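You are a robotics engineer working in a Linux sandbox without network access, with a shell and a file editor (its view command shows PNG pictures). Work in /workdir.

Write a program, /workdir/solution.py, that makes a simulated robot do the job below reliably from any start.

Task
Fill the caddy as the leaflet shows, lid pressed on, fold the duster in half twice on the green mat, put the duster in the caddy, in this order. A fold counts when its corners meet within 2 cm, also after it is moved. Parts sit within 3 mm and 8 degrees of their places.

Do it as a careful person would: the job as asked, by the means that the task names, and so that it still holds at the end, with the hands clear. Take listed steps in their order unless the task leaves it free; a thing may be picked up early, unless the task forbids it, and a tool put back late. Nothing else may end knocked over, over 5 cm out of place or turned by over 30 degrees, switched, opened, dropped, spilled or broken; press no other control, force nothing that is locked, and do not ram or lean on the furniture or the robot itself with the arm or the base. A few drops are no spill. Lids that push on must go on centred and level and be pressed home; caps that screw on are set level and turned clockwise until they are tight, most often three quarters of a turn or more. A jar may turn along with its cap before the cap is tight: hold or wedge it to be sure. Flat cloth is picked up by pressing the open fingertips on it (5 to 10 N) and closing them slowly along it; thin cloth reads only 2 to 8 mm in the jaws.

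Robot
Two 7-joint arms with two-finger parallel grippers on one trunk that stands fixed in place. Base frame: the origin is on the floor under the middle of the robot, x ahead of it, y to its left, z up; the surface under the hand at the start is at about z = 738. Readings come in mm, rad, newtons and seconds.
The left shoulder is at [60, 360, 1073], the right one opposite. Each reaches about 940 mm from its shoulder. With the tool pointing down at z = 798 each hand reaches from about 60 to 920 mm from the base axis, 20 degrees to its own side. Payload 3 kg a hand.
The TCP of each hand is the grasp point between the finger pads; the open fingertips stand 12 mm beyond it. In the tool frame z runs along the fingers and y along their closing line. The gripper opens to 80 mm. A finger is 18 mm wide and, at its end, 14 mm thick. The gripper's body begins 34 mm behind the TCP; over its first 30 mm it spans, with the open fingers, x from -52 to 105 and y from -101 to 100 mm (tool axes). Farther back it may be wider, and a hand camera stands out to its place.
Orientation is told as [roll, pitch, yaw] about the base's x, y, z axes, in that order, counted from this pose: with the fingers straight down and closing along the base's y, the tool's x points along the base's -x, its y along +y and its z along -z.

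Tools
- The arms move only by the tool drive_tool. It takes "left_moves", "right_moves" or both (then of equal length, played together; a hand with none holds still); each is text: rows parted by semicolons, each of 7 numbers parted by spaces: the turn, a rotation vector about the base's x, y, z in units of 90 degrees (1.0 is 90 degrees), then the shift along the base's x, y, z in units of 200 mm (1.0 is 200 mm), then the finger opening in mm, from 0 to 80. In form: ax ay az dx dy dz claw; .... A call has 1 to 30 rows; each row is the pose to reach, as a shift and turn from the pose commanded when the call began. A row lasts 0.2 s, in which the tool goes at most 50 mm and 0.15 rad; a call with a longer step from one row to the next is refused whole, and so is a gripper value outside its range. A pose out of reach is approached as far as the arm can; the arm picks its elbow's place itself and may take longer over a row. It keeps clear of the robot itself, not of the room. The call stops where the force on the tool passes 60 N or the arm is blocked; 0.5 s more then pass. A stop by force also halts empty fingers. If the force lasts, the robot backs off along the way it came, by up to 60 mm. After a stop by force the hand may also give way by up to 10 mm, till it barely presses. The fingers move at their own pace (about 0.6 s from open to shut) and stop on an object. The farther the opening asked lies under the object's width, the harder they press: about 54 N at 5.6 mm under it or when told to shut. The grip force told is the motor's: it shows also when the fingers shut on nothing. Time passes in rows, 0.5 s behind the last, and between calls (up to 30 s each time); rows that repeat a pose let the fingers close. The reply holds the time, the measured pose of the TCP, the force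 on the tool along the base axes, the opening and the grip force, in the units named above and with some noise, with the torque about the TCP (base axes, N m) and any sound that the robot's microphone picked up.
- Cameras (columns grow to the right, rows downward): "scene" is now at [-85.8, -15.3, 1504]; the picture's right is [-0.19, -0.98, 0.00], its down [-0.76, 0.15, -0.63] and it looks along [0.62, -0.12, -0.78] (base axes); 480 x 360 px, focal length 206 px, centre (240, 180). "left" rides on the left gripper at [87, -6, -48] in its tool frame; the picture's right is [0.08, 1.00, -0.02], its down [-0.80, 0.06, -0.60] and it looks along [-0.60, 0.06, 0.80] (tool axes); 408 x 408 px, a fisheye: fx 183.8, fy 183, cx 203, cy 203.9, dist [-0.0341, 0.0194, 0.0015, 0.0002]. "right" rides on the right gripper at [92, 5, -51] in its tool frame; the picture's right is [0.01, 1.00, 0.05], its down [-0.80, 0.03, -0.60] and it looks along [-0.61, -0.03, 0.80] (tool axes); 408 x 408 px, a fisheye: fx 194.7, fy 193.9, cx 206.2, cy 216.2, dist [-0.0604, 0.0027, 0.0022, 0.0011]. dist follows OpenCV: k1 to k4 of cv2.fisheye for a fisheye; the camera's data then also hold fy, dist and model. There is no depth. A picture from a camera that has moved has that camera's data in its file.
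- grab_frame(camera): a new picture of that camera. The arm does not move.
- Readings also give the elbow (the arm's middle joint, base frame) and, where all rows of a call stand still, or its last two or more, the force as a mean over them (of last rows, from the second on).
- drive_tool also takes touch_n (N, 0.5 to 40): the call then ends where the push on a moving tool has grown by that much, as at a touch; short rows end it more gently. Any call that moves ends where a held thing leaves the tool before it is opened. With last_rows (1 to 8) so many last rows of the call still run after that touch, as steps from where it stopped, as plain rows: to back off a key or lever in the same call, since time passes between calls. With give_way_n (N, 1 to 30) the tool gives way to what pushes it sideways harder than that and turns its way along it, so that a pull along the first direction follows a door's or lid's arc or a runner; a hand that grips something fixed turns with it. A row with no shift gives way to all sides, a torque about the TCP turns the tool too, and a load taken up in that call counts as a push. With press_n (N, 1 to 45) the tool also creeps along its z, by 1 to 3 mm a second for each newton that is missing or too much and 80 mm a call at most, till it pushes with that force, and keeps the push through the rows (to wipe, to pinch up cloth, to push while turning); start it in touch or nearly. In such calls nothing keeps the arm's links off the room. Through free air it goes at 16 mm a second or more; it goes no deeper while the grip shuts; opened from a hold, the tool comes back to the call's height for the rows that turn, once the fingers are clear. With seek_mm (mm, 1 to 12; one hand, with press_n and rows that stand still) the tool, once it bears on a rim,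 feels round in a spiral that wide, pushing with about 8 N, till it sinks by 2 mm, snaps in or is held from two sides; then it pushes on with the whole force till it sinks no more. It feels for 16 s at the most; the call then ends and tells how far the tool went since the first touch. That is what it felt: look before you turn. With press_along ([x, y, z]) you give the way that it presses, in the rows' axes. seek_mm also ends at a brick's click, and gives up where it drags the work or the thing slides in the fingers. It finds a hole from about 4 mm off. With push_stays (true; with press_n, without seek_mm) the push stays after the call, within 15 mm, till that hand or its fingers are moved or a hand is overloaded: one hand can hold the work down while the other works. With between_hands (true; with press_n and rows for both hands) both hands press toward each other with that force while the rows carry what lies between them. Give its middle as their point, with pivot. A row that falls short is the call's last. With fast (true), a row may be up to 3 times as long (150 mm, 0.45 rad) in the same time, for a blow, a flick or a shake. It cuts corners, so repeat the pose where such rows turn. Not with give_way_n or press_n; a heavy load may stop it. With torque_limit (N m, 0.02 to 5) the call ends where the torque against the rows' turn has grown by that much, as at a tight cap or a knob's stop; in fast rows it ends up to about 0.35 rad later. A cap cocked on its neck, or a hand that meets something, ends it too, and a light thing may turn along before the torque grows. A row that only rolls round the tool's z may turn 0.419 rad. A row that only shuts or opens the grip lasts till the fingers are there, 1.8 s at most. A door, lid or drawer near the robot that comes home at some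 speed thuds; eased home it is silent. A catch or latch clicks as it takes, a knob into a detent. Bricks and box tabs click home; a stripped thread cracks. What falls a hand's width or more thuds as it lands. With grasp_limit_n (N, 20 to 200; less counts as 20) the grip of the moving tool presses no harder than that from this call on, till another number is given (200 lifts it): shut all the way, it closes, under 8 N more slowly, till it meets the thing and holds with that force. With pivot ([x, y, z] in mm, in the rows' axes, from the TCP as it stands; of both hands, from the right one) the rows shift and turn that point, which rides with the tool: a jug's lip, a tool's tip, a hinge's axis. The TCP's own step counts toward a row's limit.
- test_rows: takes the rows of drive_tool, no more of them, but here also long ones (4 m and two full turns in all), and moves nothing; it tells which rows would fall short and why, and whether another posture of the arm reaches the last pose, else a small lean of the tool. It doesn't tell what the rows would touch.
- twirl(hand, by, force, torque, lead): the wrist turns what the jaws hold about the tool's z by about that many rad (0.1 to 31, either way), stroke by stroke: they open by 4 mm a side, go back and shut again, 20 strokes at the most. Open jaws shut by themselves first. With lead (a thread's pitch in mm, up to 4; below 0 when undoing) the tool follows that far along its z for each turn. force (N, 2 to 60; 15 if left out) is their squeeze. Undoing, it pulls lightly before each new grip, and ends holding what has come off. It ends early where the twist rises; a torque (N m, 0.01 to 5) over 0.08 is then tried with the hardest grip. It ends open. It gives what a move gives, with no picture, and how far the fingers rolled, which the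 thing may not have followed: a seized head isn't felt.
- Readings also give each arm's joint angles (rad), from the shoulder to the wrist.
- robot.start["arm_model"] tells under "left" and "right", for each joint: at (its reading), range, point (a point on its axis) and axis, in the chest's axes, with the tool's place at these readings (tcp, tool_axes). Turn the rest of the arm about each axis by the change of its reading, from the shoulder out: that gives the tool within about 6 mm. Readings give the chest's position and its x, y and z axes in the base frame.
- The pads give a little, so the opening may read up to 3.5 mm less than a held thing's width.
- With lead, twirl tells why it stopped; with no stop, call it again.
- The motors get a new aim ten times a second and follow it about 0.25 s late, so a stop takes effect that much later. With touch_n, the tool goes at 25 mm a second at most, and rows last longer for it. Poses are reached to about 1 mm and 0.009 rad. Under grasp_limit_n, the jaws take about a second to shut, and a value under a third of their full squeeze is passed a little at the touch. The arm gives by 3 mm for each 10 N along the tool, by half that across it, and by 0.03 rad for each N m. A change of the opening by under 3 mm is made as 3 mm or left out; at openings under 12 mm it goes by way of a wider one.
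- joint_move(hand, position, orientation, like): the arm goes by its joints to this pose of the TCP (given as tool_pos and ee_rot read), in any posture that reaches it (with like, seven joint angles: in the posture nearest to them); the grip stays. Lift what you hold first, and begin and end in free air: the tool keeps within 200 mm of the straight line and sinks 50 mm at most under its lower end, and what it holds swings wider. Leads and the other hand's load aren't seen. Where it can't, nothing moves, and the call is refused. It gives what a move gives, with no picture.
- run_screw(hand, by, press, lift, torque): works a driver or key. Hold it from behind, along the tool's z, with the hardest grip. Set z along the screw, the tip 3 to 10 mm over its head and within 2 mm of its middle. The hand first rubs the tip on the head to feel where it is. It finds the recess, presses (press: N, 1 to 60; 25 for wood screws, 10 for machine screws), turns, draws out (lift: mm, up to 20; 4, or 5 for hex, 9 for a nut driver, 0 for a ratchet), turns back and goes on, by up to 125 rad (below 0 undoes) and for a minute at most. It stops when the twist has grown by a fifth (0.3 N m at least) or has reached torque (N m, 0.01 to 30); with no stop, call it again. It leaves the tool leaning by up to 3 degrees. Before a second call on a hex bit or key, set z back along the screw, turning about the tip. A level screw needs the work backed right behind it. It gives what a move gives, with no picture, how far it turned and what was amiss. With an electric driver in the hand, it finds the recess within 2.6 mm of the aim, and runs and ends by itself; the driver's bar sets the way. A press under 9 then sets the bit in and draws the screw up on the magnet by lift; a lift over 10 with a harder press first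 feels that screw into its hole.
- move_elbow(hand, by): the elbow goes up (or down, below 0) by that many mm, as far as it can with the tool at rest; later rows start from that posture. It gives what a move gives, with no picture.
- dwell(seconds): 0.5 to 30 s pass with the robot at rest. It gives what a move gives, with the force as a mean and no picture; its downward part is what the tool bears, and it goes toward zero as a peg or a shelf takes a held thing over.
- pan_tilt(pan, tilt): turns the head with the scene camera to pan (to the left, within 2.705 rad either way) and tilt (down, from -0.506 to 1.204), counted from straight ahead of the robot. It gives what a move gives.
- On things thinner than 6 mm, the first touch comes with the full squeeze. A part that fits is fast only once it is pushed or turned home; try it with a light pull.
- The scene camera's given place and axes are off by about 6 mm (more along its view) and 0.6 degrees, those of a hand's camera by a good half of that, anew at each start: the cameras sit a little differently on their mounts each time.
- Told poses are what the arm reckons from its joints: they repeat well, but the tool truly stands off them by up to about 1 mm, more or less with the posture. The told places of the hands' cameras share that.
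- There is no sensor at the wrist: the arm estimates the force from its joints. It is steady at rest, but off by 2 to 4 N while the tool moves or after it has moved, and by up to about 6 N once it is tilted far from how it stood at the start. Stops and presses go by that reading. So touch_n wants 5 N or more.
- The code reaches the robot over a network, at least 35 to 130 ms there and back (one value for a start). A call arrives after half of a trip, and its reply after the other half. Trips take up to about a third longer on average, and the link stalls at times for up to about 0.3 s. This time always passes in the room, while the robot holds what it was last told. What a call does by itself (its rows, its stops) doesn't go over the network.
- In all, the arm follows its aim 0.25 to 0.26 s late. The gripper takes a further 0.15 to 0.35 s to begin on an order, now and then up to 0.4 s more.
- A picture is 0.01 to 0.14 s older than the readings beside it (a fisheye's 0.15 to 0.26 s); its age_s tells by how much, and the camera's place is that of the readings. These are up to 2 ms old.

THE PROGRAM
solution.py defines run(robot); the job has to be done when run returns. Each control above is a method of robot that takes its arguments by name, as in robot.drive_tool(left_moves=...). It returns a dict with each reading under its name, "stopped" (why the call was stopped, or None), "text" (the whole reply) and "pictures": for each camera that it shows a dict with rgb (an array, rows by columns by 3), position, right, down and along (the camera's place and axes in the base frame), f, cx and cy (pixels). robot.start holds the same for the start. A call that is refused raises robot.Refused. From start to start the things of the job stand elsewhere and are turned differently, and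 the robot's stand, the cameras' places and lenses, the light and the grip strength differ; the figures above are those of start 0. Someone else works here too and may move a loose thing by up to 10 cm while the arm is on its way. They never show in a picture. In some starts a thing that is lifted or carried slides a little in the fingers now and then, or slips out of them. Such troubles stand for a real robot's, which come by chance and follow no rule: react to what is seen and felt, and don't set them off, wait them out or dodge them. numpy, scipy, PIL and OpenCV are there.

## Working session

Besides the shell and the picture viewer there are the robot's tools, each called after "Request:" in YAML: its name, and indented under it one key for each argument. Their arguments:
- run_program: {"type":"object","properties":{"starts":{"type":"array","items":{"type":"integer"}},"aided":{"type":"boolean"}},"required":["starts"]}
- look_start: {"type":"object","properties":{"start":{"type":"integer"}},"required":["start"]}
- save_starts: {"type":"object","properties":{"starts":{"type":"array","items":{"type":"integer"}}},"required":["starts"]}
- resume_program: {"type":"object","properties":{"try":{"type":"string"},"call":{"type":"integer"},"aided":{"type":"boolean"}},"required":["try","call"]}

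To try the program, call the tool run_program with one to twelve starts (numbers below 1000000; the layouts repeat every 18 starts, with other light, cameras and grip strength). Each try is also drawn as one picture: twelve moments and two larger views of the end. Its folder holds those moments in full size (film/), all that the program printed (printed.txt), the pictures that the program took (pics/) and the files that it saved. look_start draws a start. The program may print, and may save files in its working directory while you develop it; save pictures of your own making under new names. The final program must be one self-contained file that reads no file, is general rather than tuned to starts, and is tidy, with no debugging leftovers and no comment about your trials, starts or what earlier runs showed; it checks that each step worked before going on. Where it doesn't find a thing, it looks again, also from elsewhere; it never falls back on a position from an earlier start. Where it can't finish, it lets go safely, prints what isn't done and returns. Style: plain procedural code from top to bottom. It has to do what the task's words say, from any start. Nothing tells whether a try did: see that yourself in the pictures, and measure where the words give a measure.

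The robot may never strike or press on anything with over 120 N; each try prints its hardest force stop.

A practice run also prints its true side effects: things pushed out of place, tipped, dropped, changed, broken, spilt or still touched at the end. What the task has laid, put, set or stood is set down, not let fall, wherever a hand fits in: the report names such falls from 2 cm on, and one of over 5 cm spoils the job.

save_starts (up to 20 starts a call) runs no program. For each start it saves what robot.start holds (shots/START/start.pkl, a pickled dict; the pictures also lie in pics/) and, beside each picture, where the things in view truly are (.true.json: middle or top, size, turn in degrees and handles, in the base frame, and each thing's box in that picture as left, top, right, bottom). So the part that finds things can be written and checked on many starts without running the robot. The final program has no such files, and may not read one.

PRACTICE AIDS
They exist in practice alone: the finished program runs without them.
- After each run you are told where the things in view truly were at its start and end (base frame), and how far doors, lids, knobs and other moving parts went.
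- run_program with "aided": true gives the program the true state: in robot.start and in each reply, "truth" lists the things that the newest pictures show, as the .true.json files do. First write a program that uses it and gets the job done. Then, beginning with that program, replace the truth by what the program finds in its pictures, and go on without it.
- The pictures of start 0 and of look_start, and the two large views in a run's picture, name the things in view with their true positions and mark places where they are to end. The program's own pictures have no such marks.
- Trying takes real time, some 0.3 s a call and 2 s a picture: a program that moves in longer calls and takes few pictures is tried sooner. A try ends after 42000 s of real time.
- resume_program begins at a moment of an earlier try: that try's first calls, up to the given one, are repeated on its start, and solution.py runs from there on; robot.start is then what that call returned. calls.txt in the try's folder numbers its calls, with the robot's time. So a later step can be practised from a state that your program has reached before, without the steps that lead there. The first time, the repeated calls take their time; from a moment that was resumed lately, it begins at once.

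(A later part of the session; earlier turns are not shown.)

Request:
run_program:
  starts: [6012,6013,6014,6015,6016,6017,6018,6019,6020,6022,6028,6029]

```text
start 6012: the program ran to its end; ended at 910 s after 521 calls; force stops 0; side effects: none; picture: runs/149_start6012/film.png
truly, at the start (base frame, mm): wax tin middle [774.0, 75.0, 757.0], turned 113.0 degrees; wax brush middle [653.0, 185.0, 747.0], turned 169.0 degrees; tin lid middle [744.0, 258.0, 743.0], turned 63.0 degrees; duster middle [500.0, 203.0, 754.0], its own corners [[593.0, 241.0, 739.0], [589.0, 159.0, 752.0], [394.0, 193.0, 738.0], [473.0, 301.0, 738.0]], 27% lying open; green mat top [699.0, -129.0, 738.0], turned -92.0 degrees; caddy top [583.0, -429.0, 743.0], turned -85.0 degrees; caddy middle [548.0, -432.0, 752.0], turned -85.0 degrees; waxing caddy leaflet middle [848.0, -241.0, 865.0], turned -85.0 degrees
truly, at the end (base frame, mm): wax tin middle [441.0, -397.0, 769.0], turned 115.0 degrees; wax brush middle [449.0, -494.0, 800.0], turned 17.0 degrees; tin lid middle [441.0, -397.0, 787.0], turned 65.0 degrees; duster middle [587.0, -432.0, 747.0], its own corners [[519.0, -375.0, 750.0], [518.0, -369.0, 748.0], [519.0, -370.0, 746.0], [519.0, -370.0, 744.0]], 26% lying open; green mat top [699.0, -129.0, 738.0], turned -92.0 degrees; caddy top [585.0, -429.0, 743.0], turned -85.0 degrees; ladder rung middle [466.0, -655.0, 848.0], turned -92.0 degrees; ladder rung middle [529.0, -657.0, 848.0], turned -92.0 degrees; caddy middle [550.0, -432.0, 752.0], turned -85.0 degrees; ladder rung middle [591.0, -660.0, 848.0], turned -92.0 degrees; rung stand middle [529.0, -657.0, 753.0], turned -2.0 degrees
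The caddy is filled and the folded duster lies in it.

start 6013: the program ran to its end; ended at 846 s after 482 calls; force stops 0; side effects: none; picture: runs/149_start6013/film.png
truly, at the start (base frame, mm): wax tin middle [677.0, 107.0, 757.0], turned 119.0 degrees; wax brush middle [596.0, 255.0, 746.0], turned 179.0 degrees; tin lid middle [503.0, 366.0, 743.0], turned -170.0 degrees; duster middle [439.0, 126.0, 755.0], its own corners [[479.0, 187.0, 738.0], [534.0, 129.0, 741.0], [382.0, 115.0, 738.0], [344.0, 155.0, 738.0]], 24% lying open; green mat top [699.0, -45.0, 737.0], turned -82.0 degrees; caddy top [637.0, -374.0, 743.0], turned -86.0 degrees; caddy middle [603.0, -376.0, 752.0], turned -86.0 degrees; waxing caddy leaflet middle [896.0, 37.0, 864.0], turned -72.0 degrees
truly, at the end (base frame, mm): wax tin middle [494.0, -351.0, 768.0], turned 122.0 degrees; wax brush middle [502.0, -446.0, 799.0], turned 63.0 degrees; tin lid middle [494.0, -351.0, 786.0], turned -169.0 degrees; duster middle [640.0, -382.0, 749.0], its own corners [[569.0, -322.0, 751.0], [571.0, -329.0, 756.0], [569.0, -323.0, 754.0], [572.0, -324.0, 752.0]], 25% lying open; green mat top [699.0, -45.0, 737.0], turned -82.0 degrees; caddy top [637.0, -382.0, 743.0], turned -85.0 degrees; ladder rung middle [571.0, -604.0, 840.0], turned -82.0 degrees; ladder rung middle [629.0, -596.0, 840.0], turned -82.0 degrees; caddy middle [602.0, -385.0, 752.0], turned -85.0 degrees; ladder rung middle [686.0, -587.0, 840.0], turned -82.0 degrees; rung stand middle [629.0, -596.0, 752.0], turned 8.0 degrees
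The caddy is filled and the folded duster lies in it.

start 6014: the program ran to its end; ended at 942 s after 571 calls; force stops 0; side effects: none; picture: runs/149_start6014/film.png
truly, at the start (base frame, mm): wax tin middle [842.0, 411.0, 758.0], turned -158.0 degrees; wax brush middle [590.0, 329.0, 747.0], turned -174.0 degrees; tin lid middle [625.0, 63.0, 744.0], turned 73.0 degrees; duster middle [459.0, 223.0, 757.0], its own corners [[517.0, 317.0, 741.0], [543.0, 257.0, 745.0], [449.0, 238.0, 789.0], [349.0, 249.0, 739.0]], 22% lying open; green mat top [725.0, 42.0, 738.0], turned -75.0 degrees; caddy top [698.0, -294.0, 744.0], turned -78.0 degrees
truly, at the end (base frame, mm): wax tin middle [556.0, -281.0, 769.0], turned -122.0 degrees; wax brush middle [577.0, -376.0, 800.0], turned -50.0 degrees; tin lid middle [556.0, -281.0, 787.0], turned 78.0 degrees; duster middle [702.0, -299.0, 748.0], its own corners [[628.0, -250.0, 751.0], [628.0, -248.0, 750.0], [626.0, -244.0, 748.0], [624.0, -242.0, 745.0]], 25% lying open; green mat top [725.0, 42.0, 738.0], turned -75.0 degrees; caddy top [701.0, -294.0, 744.0], turned -78.0 degrees; ladder rung middle [659.0, -528.0, 842.0], turned -75.0 degrees; ladder rung middle [716.0, -513.0, 842.0], turned -75.0 degrees; ladder rung middle [773.0, -498.0, 842.0], turned -75.0 degrees; caddy middle [668.0, -302.0, 753.0], turned -78.0 degrees; rung stand middle [716.0, -513.0, 753.0], turned 15.0 degrees
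Attempt 1 to seat tin failed: stopped in row 6 (left hand): the held thing left the tool; the commanded pose is now the measured one.
Attempt 2 to seat tin failed: stopped in row 9 (right hand): the held thing left the tool; the commanded pose is now the measured one.
The caddy is filled and the folded duster lies in it.

start 6015: the program ran to its end; ended at 944 s after 500 calls; force stops 0; side effects: none; picture: runs/149_start6015/film.png
truly, at the start (base frame, mm): wax tin middle [849.0, 59.0, 763.0], turned 62.0 degrees; wax brush middle [763.0, 132.0, 752.0], turned 160.0 degrees; tin lid middle [697.0, -115.0, 748.0], turned 44.0 degrees; duster middle [610.0, 118.0, 758.0], its own corners [[712.0, 151.0, 743.0], [697.0, 80.0, 765.0], [496.0, 85.0, 743.0], [575.0, 209.0, 743.0]], 26% lying open; green mat top [758.0, -185.0, 742.0], turned -101.0 degrees; caddy top [640.0, -460.0, 748.0], turned -103.0 degrees; caddy middle [603.0, -451.0, 758.0], turned -103.0 degrees; waxing caddy leaflet middle [939.0, -279.0, 884.0], turned -98.0 degrees
truly, at the end (base frame, mm): wax tin middle [506.0, -381.0, 776.0], turned 99.0 degrees; wax brush middle [482.0, -485.0, 810.0], turned 37.0 degrees; tin lid middle [506.0, -381.0, 796.0], turned 42.0 degrees; duster middle [643.0, -468.0, 753.0], its own corners [[601.0, -390.0, 758.0], [600.0, -387.0, 756.0], [597.0, -388.0, 751.0], [597.0, -384.0, 749.0]], 26% lying open; green mat top [758.0, -185.0, 742.0], turned -101.0 degrees; caddy top [646.0, -463.0, 748.0], turned -103.0 degrees; ladder rung middle [448.0, -668.0, 839.0], turned -101.0 degrees; caddy middle [608.0, -454.0, 758.0], turned -103.0 degrees; ladder rung middle [561.0, -687.0, 847.0], turned -72.0 degrees; ladder rung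 middle [504.0, -706.0, 847.0], turned -72.0 degrees
The caddy is filled and the folded duster lies in it.

start 6016: the program ran to its end; ended at 888 s after 517 calls; force stops 0; side effects: none; picture: runs/149_start6016/film.png
truly, at the start (base frame, mm): wax tin middle [678.0, -187.0, 757.0], turned 179.0 degrees; wax brush middle [609.0, 47.0, 746.0], turned 157.0 degrees; tin lid middle [693.0, -3.0, 742.0], turned -31.0 degrees; duster middle [422.0, -33.0, 752.0], its own corners [[473.0, 18.0, 737.0], [527.0, -35.0, 750.0], [360.0, -32.0, 737.0], [348.0, 37.0, 737.0]], 25% lying open; green mat top [592.0, -269.0, 736.0], turned -104.0 degrees; caddy top [427.0, -528.0, 742.0], turned -84.0 degrees; caddy middle [389.0, -532.0, 752.0], turned -84.0 degrees
truly, at the end (base frame, mm): wax tin middle [272.0, -498.0, 770.0], turned -176.0 degrees; wax brush middle [284.0, -601.0, 803.0], turned -126.0 degrees; tin lid middle [272.0, -498.0, 789.0], turned -57.0 degrees; duster middle [430.0, -529.0, 746.0], its own corners [[360.0, -466.0, 745.0], [361.0, -470.0, 743.0], [358.0, -475.0, 748.0], [359.0, -468.0, 746.0]], 26% lying open; green mat top [592.0, -269.0, 736.0], turned -104.0 degrees; caddy top [427.0, -528.0, 742.0], turned -84.0 degrees; caddy middle [390.0, -532.0, 752.0], turned -84.0 degrees; ladder rung middle [375.0, -767.0, 836.0], turned -104.0 degrees
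Attempt 1 to seat tin failed: a place is out of the right hand's reach.
Attempt 1 to close tin failed: stopped in row 13 (right hand): the held thing left the tool; the commanded pose is now the measured one.
The caddy is filled and the folded duster lies in it.

start 6017: the program ran to its end; ended at 904 s after 482 calls; force stops 0; side effects: none; picture: runs/149_start6017/film.png
truly, at the start (base frame, mm): wax tin middle [673.0, 106.0, 755.0], turned 174.0 degrees; wax brush middle [559.0, 245.0, 743.0], turned -154.0 degrees; tin lid middle [783.0, 326.0, 740.0], turned 39.0 degrees; duster middle [474.0, 113.0, 750.0], its own corners [[538.0, 211.0, 735.0], [567.0, 152.0, 756.0], [413.0, 39.0, 735.0], [387.0, 166.0, 735.0]], 26% lying open; green mat top [782.0, 21.0, 734.0], turned -56.0 degrees; caddy top [898.0, -287.0, 740.0], turned -54.0 degrees; caddy middle [868.0, -309.0, 749.0], turned -54.0 degrees; ladder rung middle [914.0, -537.0, 833.0], turned -56.0 degrees
truly, at the end (base frame, mm): wax tin middle [751.0, -336.0, 767.0], turned -168.0 degrees; wax brush middle [810.0, -420.0, 800.0], turned 59.0 degrees; tin lid middle [751.0, -336.0, 786.0], turned 121.0 degrees; duster middle [898.0, -284.0, 746.0], its own corners [[914.0, -190.0, 743.0], [912.0, -194.0, 741.0], [900.0, -190.0, 745.0], [906.0, -189.0, 744.0]], 26% lying open; green mat top [782.0, 21.0, 734.0], turned -56.0 degrees; caddy top [899.0, -287.0, 740.0], turned -55.0 degrees
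The caddy is filled and the folded duster lies in it.

start 6018: the program ran to its end; ended at 872 s after 497 calls; force stops 0; side effects: none; picture: runs/149_start6018/film.png
truly, at the start (base frame, mm): wax tin middle [706.0, 62.0, 757.0], turned -147.0 degrees; wax brush middle [740.0, 178.0, 746.0], turned 3.0 degrees; tin lid middle [887.0, 116.0, 742.0], turned -8.0 degrees; duster middle [587.0, 98.0, 753.0], its own corners [[691.0, 126.0, 737.0], [692.0, 27.0, 737.0], [520.0, 129.0, 760.0], [506.0, 218.0, 739.0]], 31% lying open; green mat top [771.0, -138.0, 736.0], turned -96.0 degrees; caddy top [646.0, -425.0, 743.0], turned -79.0 degrees; caddy middle [611.0, -432.0, 752.0], turned -79.0 degrees; waxing caddy leaflet middle [921.0, -266.0, 868.0], turned -94.0 degrees
truly, at the end (base frame, mm): wax tin middle [496.0, -409.0, 769.0], turned -133.0 degrees; wax brush middle [516.0, -508.0, 801.0], turned -22.0 degrees; tin lid middle [496.0, -409.0, 787.0], turned 27.0 degrees; duster middle [646.0, -432.0, 746.0], its own corners [[573.0, -384.0, 749.0], [573.0, -378.0, 747.0], [573.0, -373.0, 745.0], [572.0, -373.0, 743.0]], 26% lying open; green mat top [771.0, -138.0, 736.0], turned -96.0 degrees; caddy top [646.0, -426.0, 743.0], turned -79.0 degrees; ladder rung middle [512.0, -650.0, 836.0], turned -96.0 degrees; ladder rung middle [569.0, -656.0, 836.0], turned -96.0 degrees; caddy middle [611.0, -433.0, 752.0], turned -79.0 degrees; ladder rung middle [625.0, -661.0, 836.0], turned -96.0 degrees; rung stand middle [569.0, -656.0, 751.0], turned -6.0 degrees
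Attempt 1 to stand brush failed: the brush does not lie handy.
The caddy is filled and the folded duster lies in it.

start 6019: the program ran to its end; ended at 911 s after 507 calls; force stops 0; side effects: none; picture: runs/149_start6019/film.png
truly, at the start (base frame, mm): wax tin middle [528.0, 79.0, 754.0], turned 141.0 degrees; wax brush middle [574.0, 293.0, 744.0], turned 172.0 degrees; tin lid middle [811.0, 321.0, 740.0], turned 24.0 degrees; duster middle [414.0, 208.0, 752.0], its own corners [[457.0, 262.0, 736.0], [508.0, 205.0, 748.0], [330.0, 180.0, 736.0], [374.0, 290.0, 736.0]], 22% lying open; green mat top [635.0, -18.0, 735.0], turned -89.0 degrees; caddy top [571.0, -303.0, 741.0], turned -83.0 degrees; caddy middle [536.0, -307.0, 749.0], turned -83.0 degrees; waxing caddy leaflet middle [806.0, -32.0, 860.0], turned -94.0 degrees
truly, at the end (base frame, mm): wax tin middle [426.0, -277.0, 766.0], turned 137.0 degrees; wax brush middle [438.0, -375.0, 798.0], turned 18.0 degrees; tin lid middle [426.0, -277.0, 784.0], turned 108.0 degrees; duster middle [576.0, -310.0, 748.0], its own corners [[512.0, -252.0, 758.0], [516.0, -255.0, 756.0], [506.0, -251.0, 760.0], [504.0, -255.0, 753.0]], 26% lying open; green mat top [635.0, -18.0, 735.0], turned -89.0 degrees; caddy top [571.0, -303.0, 741.0], turned -83.0 degrees; ladder rung middle [490.0, -554.0, 838.0], turned -89.0 degrees; ladder rung middle [432.0, -555.0, 838.0], turned -89.0 degrees; ladder rung middle [548.0, -553.0, 838.0], turned -89.0 degrees; caddy middle [536.0, -307.0, 749.0], turned -83.0 degrees; rung stand middle [490.0, -554.0, 749.0], turned 1.0 degrees
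The caddy is filled and the folded duster lies in it.

start 6020: the program ran to its end; ended at 1081 s after 623 calls; force stops 0; side effects: none; picture: runs/149_start6020/film.png
truly, at the start (base frame, mm): wax tin middle [735.0, 284.0, 755.0], turned 65.0 degrees; wax brush middle [624.0, 268.0, 745.0], turned 8.0 degrees; tin lid middle [856.0, 321.0, 741.0], turned 71.0 degrees; duster middle [484.0, 256.0, 754.0], its own corners [[562.0, 300.0, 736.0], [579.0, 222.0, 747.0], [412.0, 253.0, 737.0], [437.0, 340.0, 737.0]], 23% lying open; green mat top [684.0, -43.0, 735.0], turned -90.0 degrees; caddy top [596.0, -329.0, 741.0], turned -98.0 degrees; caddy middle [560.0, -324.0, 750.0], turned -98.0 degrees; waxing caddy leaflet middle [902.0, -58.0, 858.0], turned -89.0 degrees
truly, at the end (base frame, mm): wax tin middle [459.0, -265.0, 767.0], turned 70.0 degrees; wax brush middle [449.0, -364.0, 799.0], turned 159.0 degrees; tin lid middle [459.0, -265.0, 786.0], turned 63.0 degrees; duster middle [596.0, -333.0, 747.0], its own corners [[542.0, -261.0, 753.0], [542.0, -261.0, 751.0], [541.0, -255.0, 750.0], [539.0, -255.0, 745.0]], 26% lying open; green mat top [684.0, -43.0, 735.0], turned -90.0 degrees; caddy top [597.0, -327.0, 741.0], turned -97.0 degrees; ladder rung middle [470.0, -576.0, 841.0], turned -90.0 degrees; ladder rung middle [530.0, -577.0, 841.0], turned -90.0 degrees; ladder rung middle [589.0, -577.0, 841.0], turned -90.0 degrees; caddy middle [561.0, -323.0, 750.0], turned -97.0 degrees; rung stand middle [530.0, -577.0, 750.0], turned 0.0 degrees
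Attempt 1 to seat tin failed: stopped in row 7 (left hand): the held thing left the tool; the commanded pose is now the measured one.
Attempt 2 to seat tin failed: the fingers do not hold the part.
Attempt 1 to close tin failed: stopped in row 16 (left hand): the held thing left the tool; the commanded pose is now the measured one.
The caddy is filled and the folded duster lies in it.

start 6022: the program ran to its end; ended at 955 s after 552 calls; force stops 0; side effects: none; picture: runs/149_start6022/film.png
truly, at the start (base frame, mm): wax tin middle [824.0, 336.0, 772.0], turned -36.0 degrees; wax brush middle [622.0, 233.0, 760.0], turned 173.0 degrees; tin lid middle [799.0, 179.0, 756.0], turned -146.0 degrees; duster middle [461.0, 161.0, 769.0], its own corners [[516.0, 231.0, 751.0], [550.0, 148.0, 762.0], [403.0, 149.0, 751.0], [389.0, 234.0, 751.0]], 21% lying open; green mat top [692.0, -75.0, 751.0], turned -88.0 degrees; caddy top [613.0, -346.0, 757.0], turned -72.0 degrees; caddy middle [577.0, -357.0, 766.0], turned -72.0 degrees; waxing caddy leaflet middle [915.0, -120.0, 875.0], turned -88.0 degrees
truly, at the end (base frame, mm): wax tin middle [452.0, -352.0, 784.0], turned -8.0 degrees; wax brush middle [487.0, -450.0, 818.0], turned 48.0 degrees; tin lid middle [452.0, -352.0, 804.0], turned -146.0 degrees; duster middle [613.0, -349.0, 761.0], its own corners [[530.0, -311.0, 763.0], [531.0, -310.0, 762.0], [528.0, -312.0, 760.0], [526.0, -311.0, 759.0]], 26% lying open; green mat top [692.0, -75.0, 751.0], turned -88.0 degrees; caddy top [611.0, -345.0, 757.0], turned -71.0 degrees; ladder rung middle [506.0, -618.0, 853.0], turned -88.0 degrees; ladder rung middle [564.0, -616.0, 853.0], turned -88.0 degrees; ladder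 rung middle [622.0, -614.0, 853.0], turned -88.0 degrees; caddy middle [575.0, -358.0, 766.0], turned -71.0 degrees; rung stand middle [564.0, -616.0, 765.0], turned 2.0 degrees
The caddy is filled and the folded duster lies in it.

start 6028: the program ran to its end; ended at 920 s after 505 calls; force stops 0; side effects: none; picture: runs/149_start6028/film.png
truly, at the start (base frame, mm): wax tin middle [648.0, -63.0, 757.0], turned 142.0 degrees; wax brush middle [678.0, 169.0, 746.0], turned 164.0 degrees; tin lid middle [698.0, 20.0, 742.0], turned 146.0 degrees; duster middle [543.0, 117.0, 754.0], its own corners [[642.0, 167.0, 738.0], [638.0, 95.0, 751.0], [471.0, 103.0, 737.0], [520.0, 213.0, 737.0]], 24% lying open; green mat top [698.0, -147.0, 736.0], turned -97.0 degrees; caddy top [574.0, -454.0, 742.0], turned -106.0 degrees; caddy middle [538.0, -444.0, 752.0], turned -106.0 degrees; waxing caddy leaflet middle [910.0, -160.0, 861.0], turned -97.0 degrees
truly, at the end (base frame, mm): wax tin middle [444.0, -367.0, 769.0], turned 133.0 degrees; wax brush middle [415.0, -467.0, 803.0], turned -179.0 degrees; tin lid middle [444.0, -367.0, 790.0], turned 144.0 degrees; duster middle [574.0, -459.0, 748.0], its own corners [[535.0, -373.0, 750.0], [537.0, -380.0, 757.0], [536.0, -374.0, 754.0], [535.0, -373.0, 752.0]], 26% lying open; green mat top [698.0, -147.0, 736.0], turned -97.0 degrees; caddy top [576.0, -454.0, 742.0], turned -106.0 degrees; caddy middle [540.0, -443.0, 752.0], turned -106.0 degrees; ladder rung middle [495.0, -675.0, 835.0], turned -85.0 degrees; ladder rung middle [439.0, -681.0, 835.0], turned -85.0 degrees; ladder rung middle [383.0, -686.0, 835.0], turned -85.0 degrees; rung stand middle [439.0, -681.0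, 750.0], turned 5.0 degrees
The caddy is filled and the folded duster lies in it.

start 6029: the program ran to its end; ended at 2641 s after 1304 calls; force stops 0; side effects: none; picture: runs/149_start6029/film.png
truly, at the start (base frame, mm): wax tin middle [659.0, 151.0, 763.0], turned -3.0 degrees; wax brush middle [672.0, 280.0, 753.0], turned 14.0 degrees; tin lid middle [737.0, 314.0, 749.0], turned -15.0 degrees; duster middle [529.0, 208.0, 762.0], its own corners [[579.0, 247.0, 745.0], [627.0, 206.0, 759.0], [449.0, 179.0, 745.0], [446.0, 217.0, 745.0]], 24% lying open; green mat top [760.0, -25.0, 744.0], turned -85.0 degrees; caddy top [681.0, -349.0, 750.0], turned -101.0 degrees; caddy middle [647.0, -342.0, 758.0], turned -101.0 degrees
truly, at the end (base frame, mm): wax tin middle [564.0, -280.0, 774.0], turned -2.0 degrees; wax brush middle [545.0, -373.0, 805.0], turned 19.0 degrees; tin lid middle [564.0, -280.0, 792.0], turned -13.0 degrees; duster middle [688.0, -350.0, 755.0], its own corners [[637.0, -282.0, 768.0], [640.0, -275.0, 755.0], [637.0, -271.0, 758.0], [637.0, -274.0, 762.0]], 26% lying open; green mat top [760.0, -25.0, 744.0], turned -85.0 degrees; caddy top [688.0, -350.0, 750.0], turned -102.0 degrees; ladder rung middle [599.0, -575.0, 843.0], turned -85.0 degrees; ladder rung middle [654.0, -570.0, 843.0], turned -85.0 degrees; ladder rung middle [710.0, -566.0, 843.0], turned -85.0 degrees; caddy middle [655.0, -343.0, 758.0], turned -102.0 degrees; rung stand middle [654.0, -570.0, 758.0], turned 5.0 degrees
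Attempt 1 to seat tin failed: the fingers met something on their way down.
Attempt 1 to fold once failed: the first fold went wrong.
Attempt 2 to fold once failed: stopped in row 4 (left hand): the held thing left the tool; the commanded pose is now the measured one.
Attempt 3 to fold once failed: stopped in row 3 (right hand): the held thing left the tool; the commanded pose is now the measured one.
The caddy is filled and the folded duster lies in it.
```

```bash
cd /workdir && cmp solution.py dev/solution_149.py && echo same && python -m py_compile solution.py && echo compiles && wc -l solution.py && grep -nE "open\(|np\.load|pickle|imread|imwrite|truth" solution.py | head; ls runs | grep '^149_'; for d in runs/149_*; do echo "== $d"; cat $d/printed.txt | tail -12; done
```

```text
same
compiles
1699 solution.py
149_start6012
149_start6013
149_start6014
149_start6015
149_start6016
149_start6017
149_start6018
149_start6019
149_start6020
149_start6022
149_start6028
149_start6029
== runs/149_start6012
The caddy is filled and the folded duster lies in it.
== runs/149_start6013
The caddy is filled and the folded duster lies in it.
== runs/149_start6014
Attempt 1 to seat tin failed: stopped in row 6 (left hand): the held thing left the tool; the commanded pose is now the measured one.
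Attempt 2 to seat tin failed: stopped in row 9 (right hand): the held thing left the tool; the commanded pose is now the measured one.
The caddy is filled and the folded duster lies in it.
== runs/149_start6015
The caddy is filled and the folded duster lies in it.
== runs/149_start6016
Attempt 1 to seat tin failed: a place is out of the right hand's reach.
Attempt 1 to close tin failed: stopped in row 13 (right hand): the held thing left the tool; the commanded pose is now the measured one.
The caddy is filled and the folded duster lies in it.
== runs/149_start6017
The caddy is filled and the folded duster lies in it.
== runs/149_start6018
Attempt 1 to stand brush failed: the brush does not lie handy.
The caddy is filled and the folded duster lies in it.
== runs/149_start6019
The caddy is filled and the folded duster lies in it.
== runs/149_start6020
Attempt 1 to seat tin failed: stopped in row 7 (left hand): the held thing left the tool; the commanded pose is now the measured one.
Attempt 2 to seat tin failed: the fingers do not hold the part.
Attempt 1 to close tin failed: stopped in row 16 (left hand): the held thing left the tool; the commanded pose is now the measured one.
The caddy is filled and the folded duster lies in it.
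== runs/149_start6022
The caddy is filled and the folded duster lies in it.
== runs/149_start6028
The caddy is filled and the folded duster lies in it.
== runs/149_start6029
Attempt 1 to seat tin failed: the fingers met something on their way down.
Attempt 1 to fold once failed: the first fold went wrong.
Attempt 2 to fold once failed: stopped in row 4 (left hand): the held thing left the tool; the commanded pose is now the measured one.
Attempt 3 to fold once failed: stopped in row 3 (right hand): the held thing left the tool; the commanded pose is now the measured one.
The caddy is filled and the folded duster lies in it.
```

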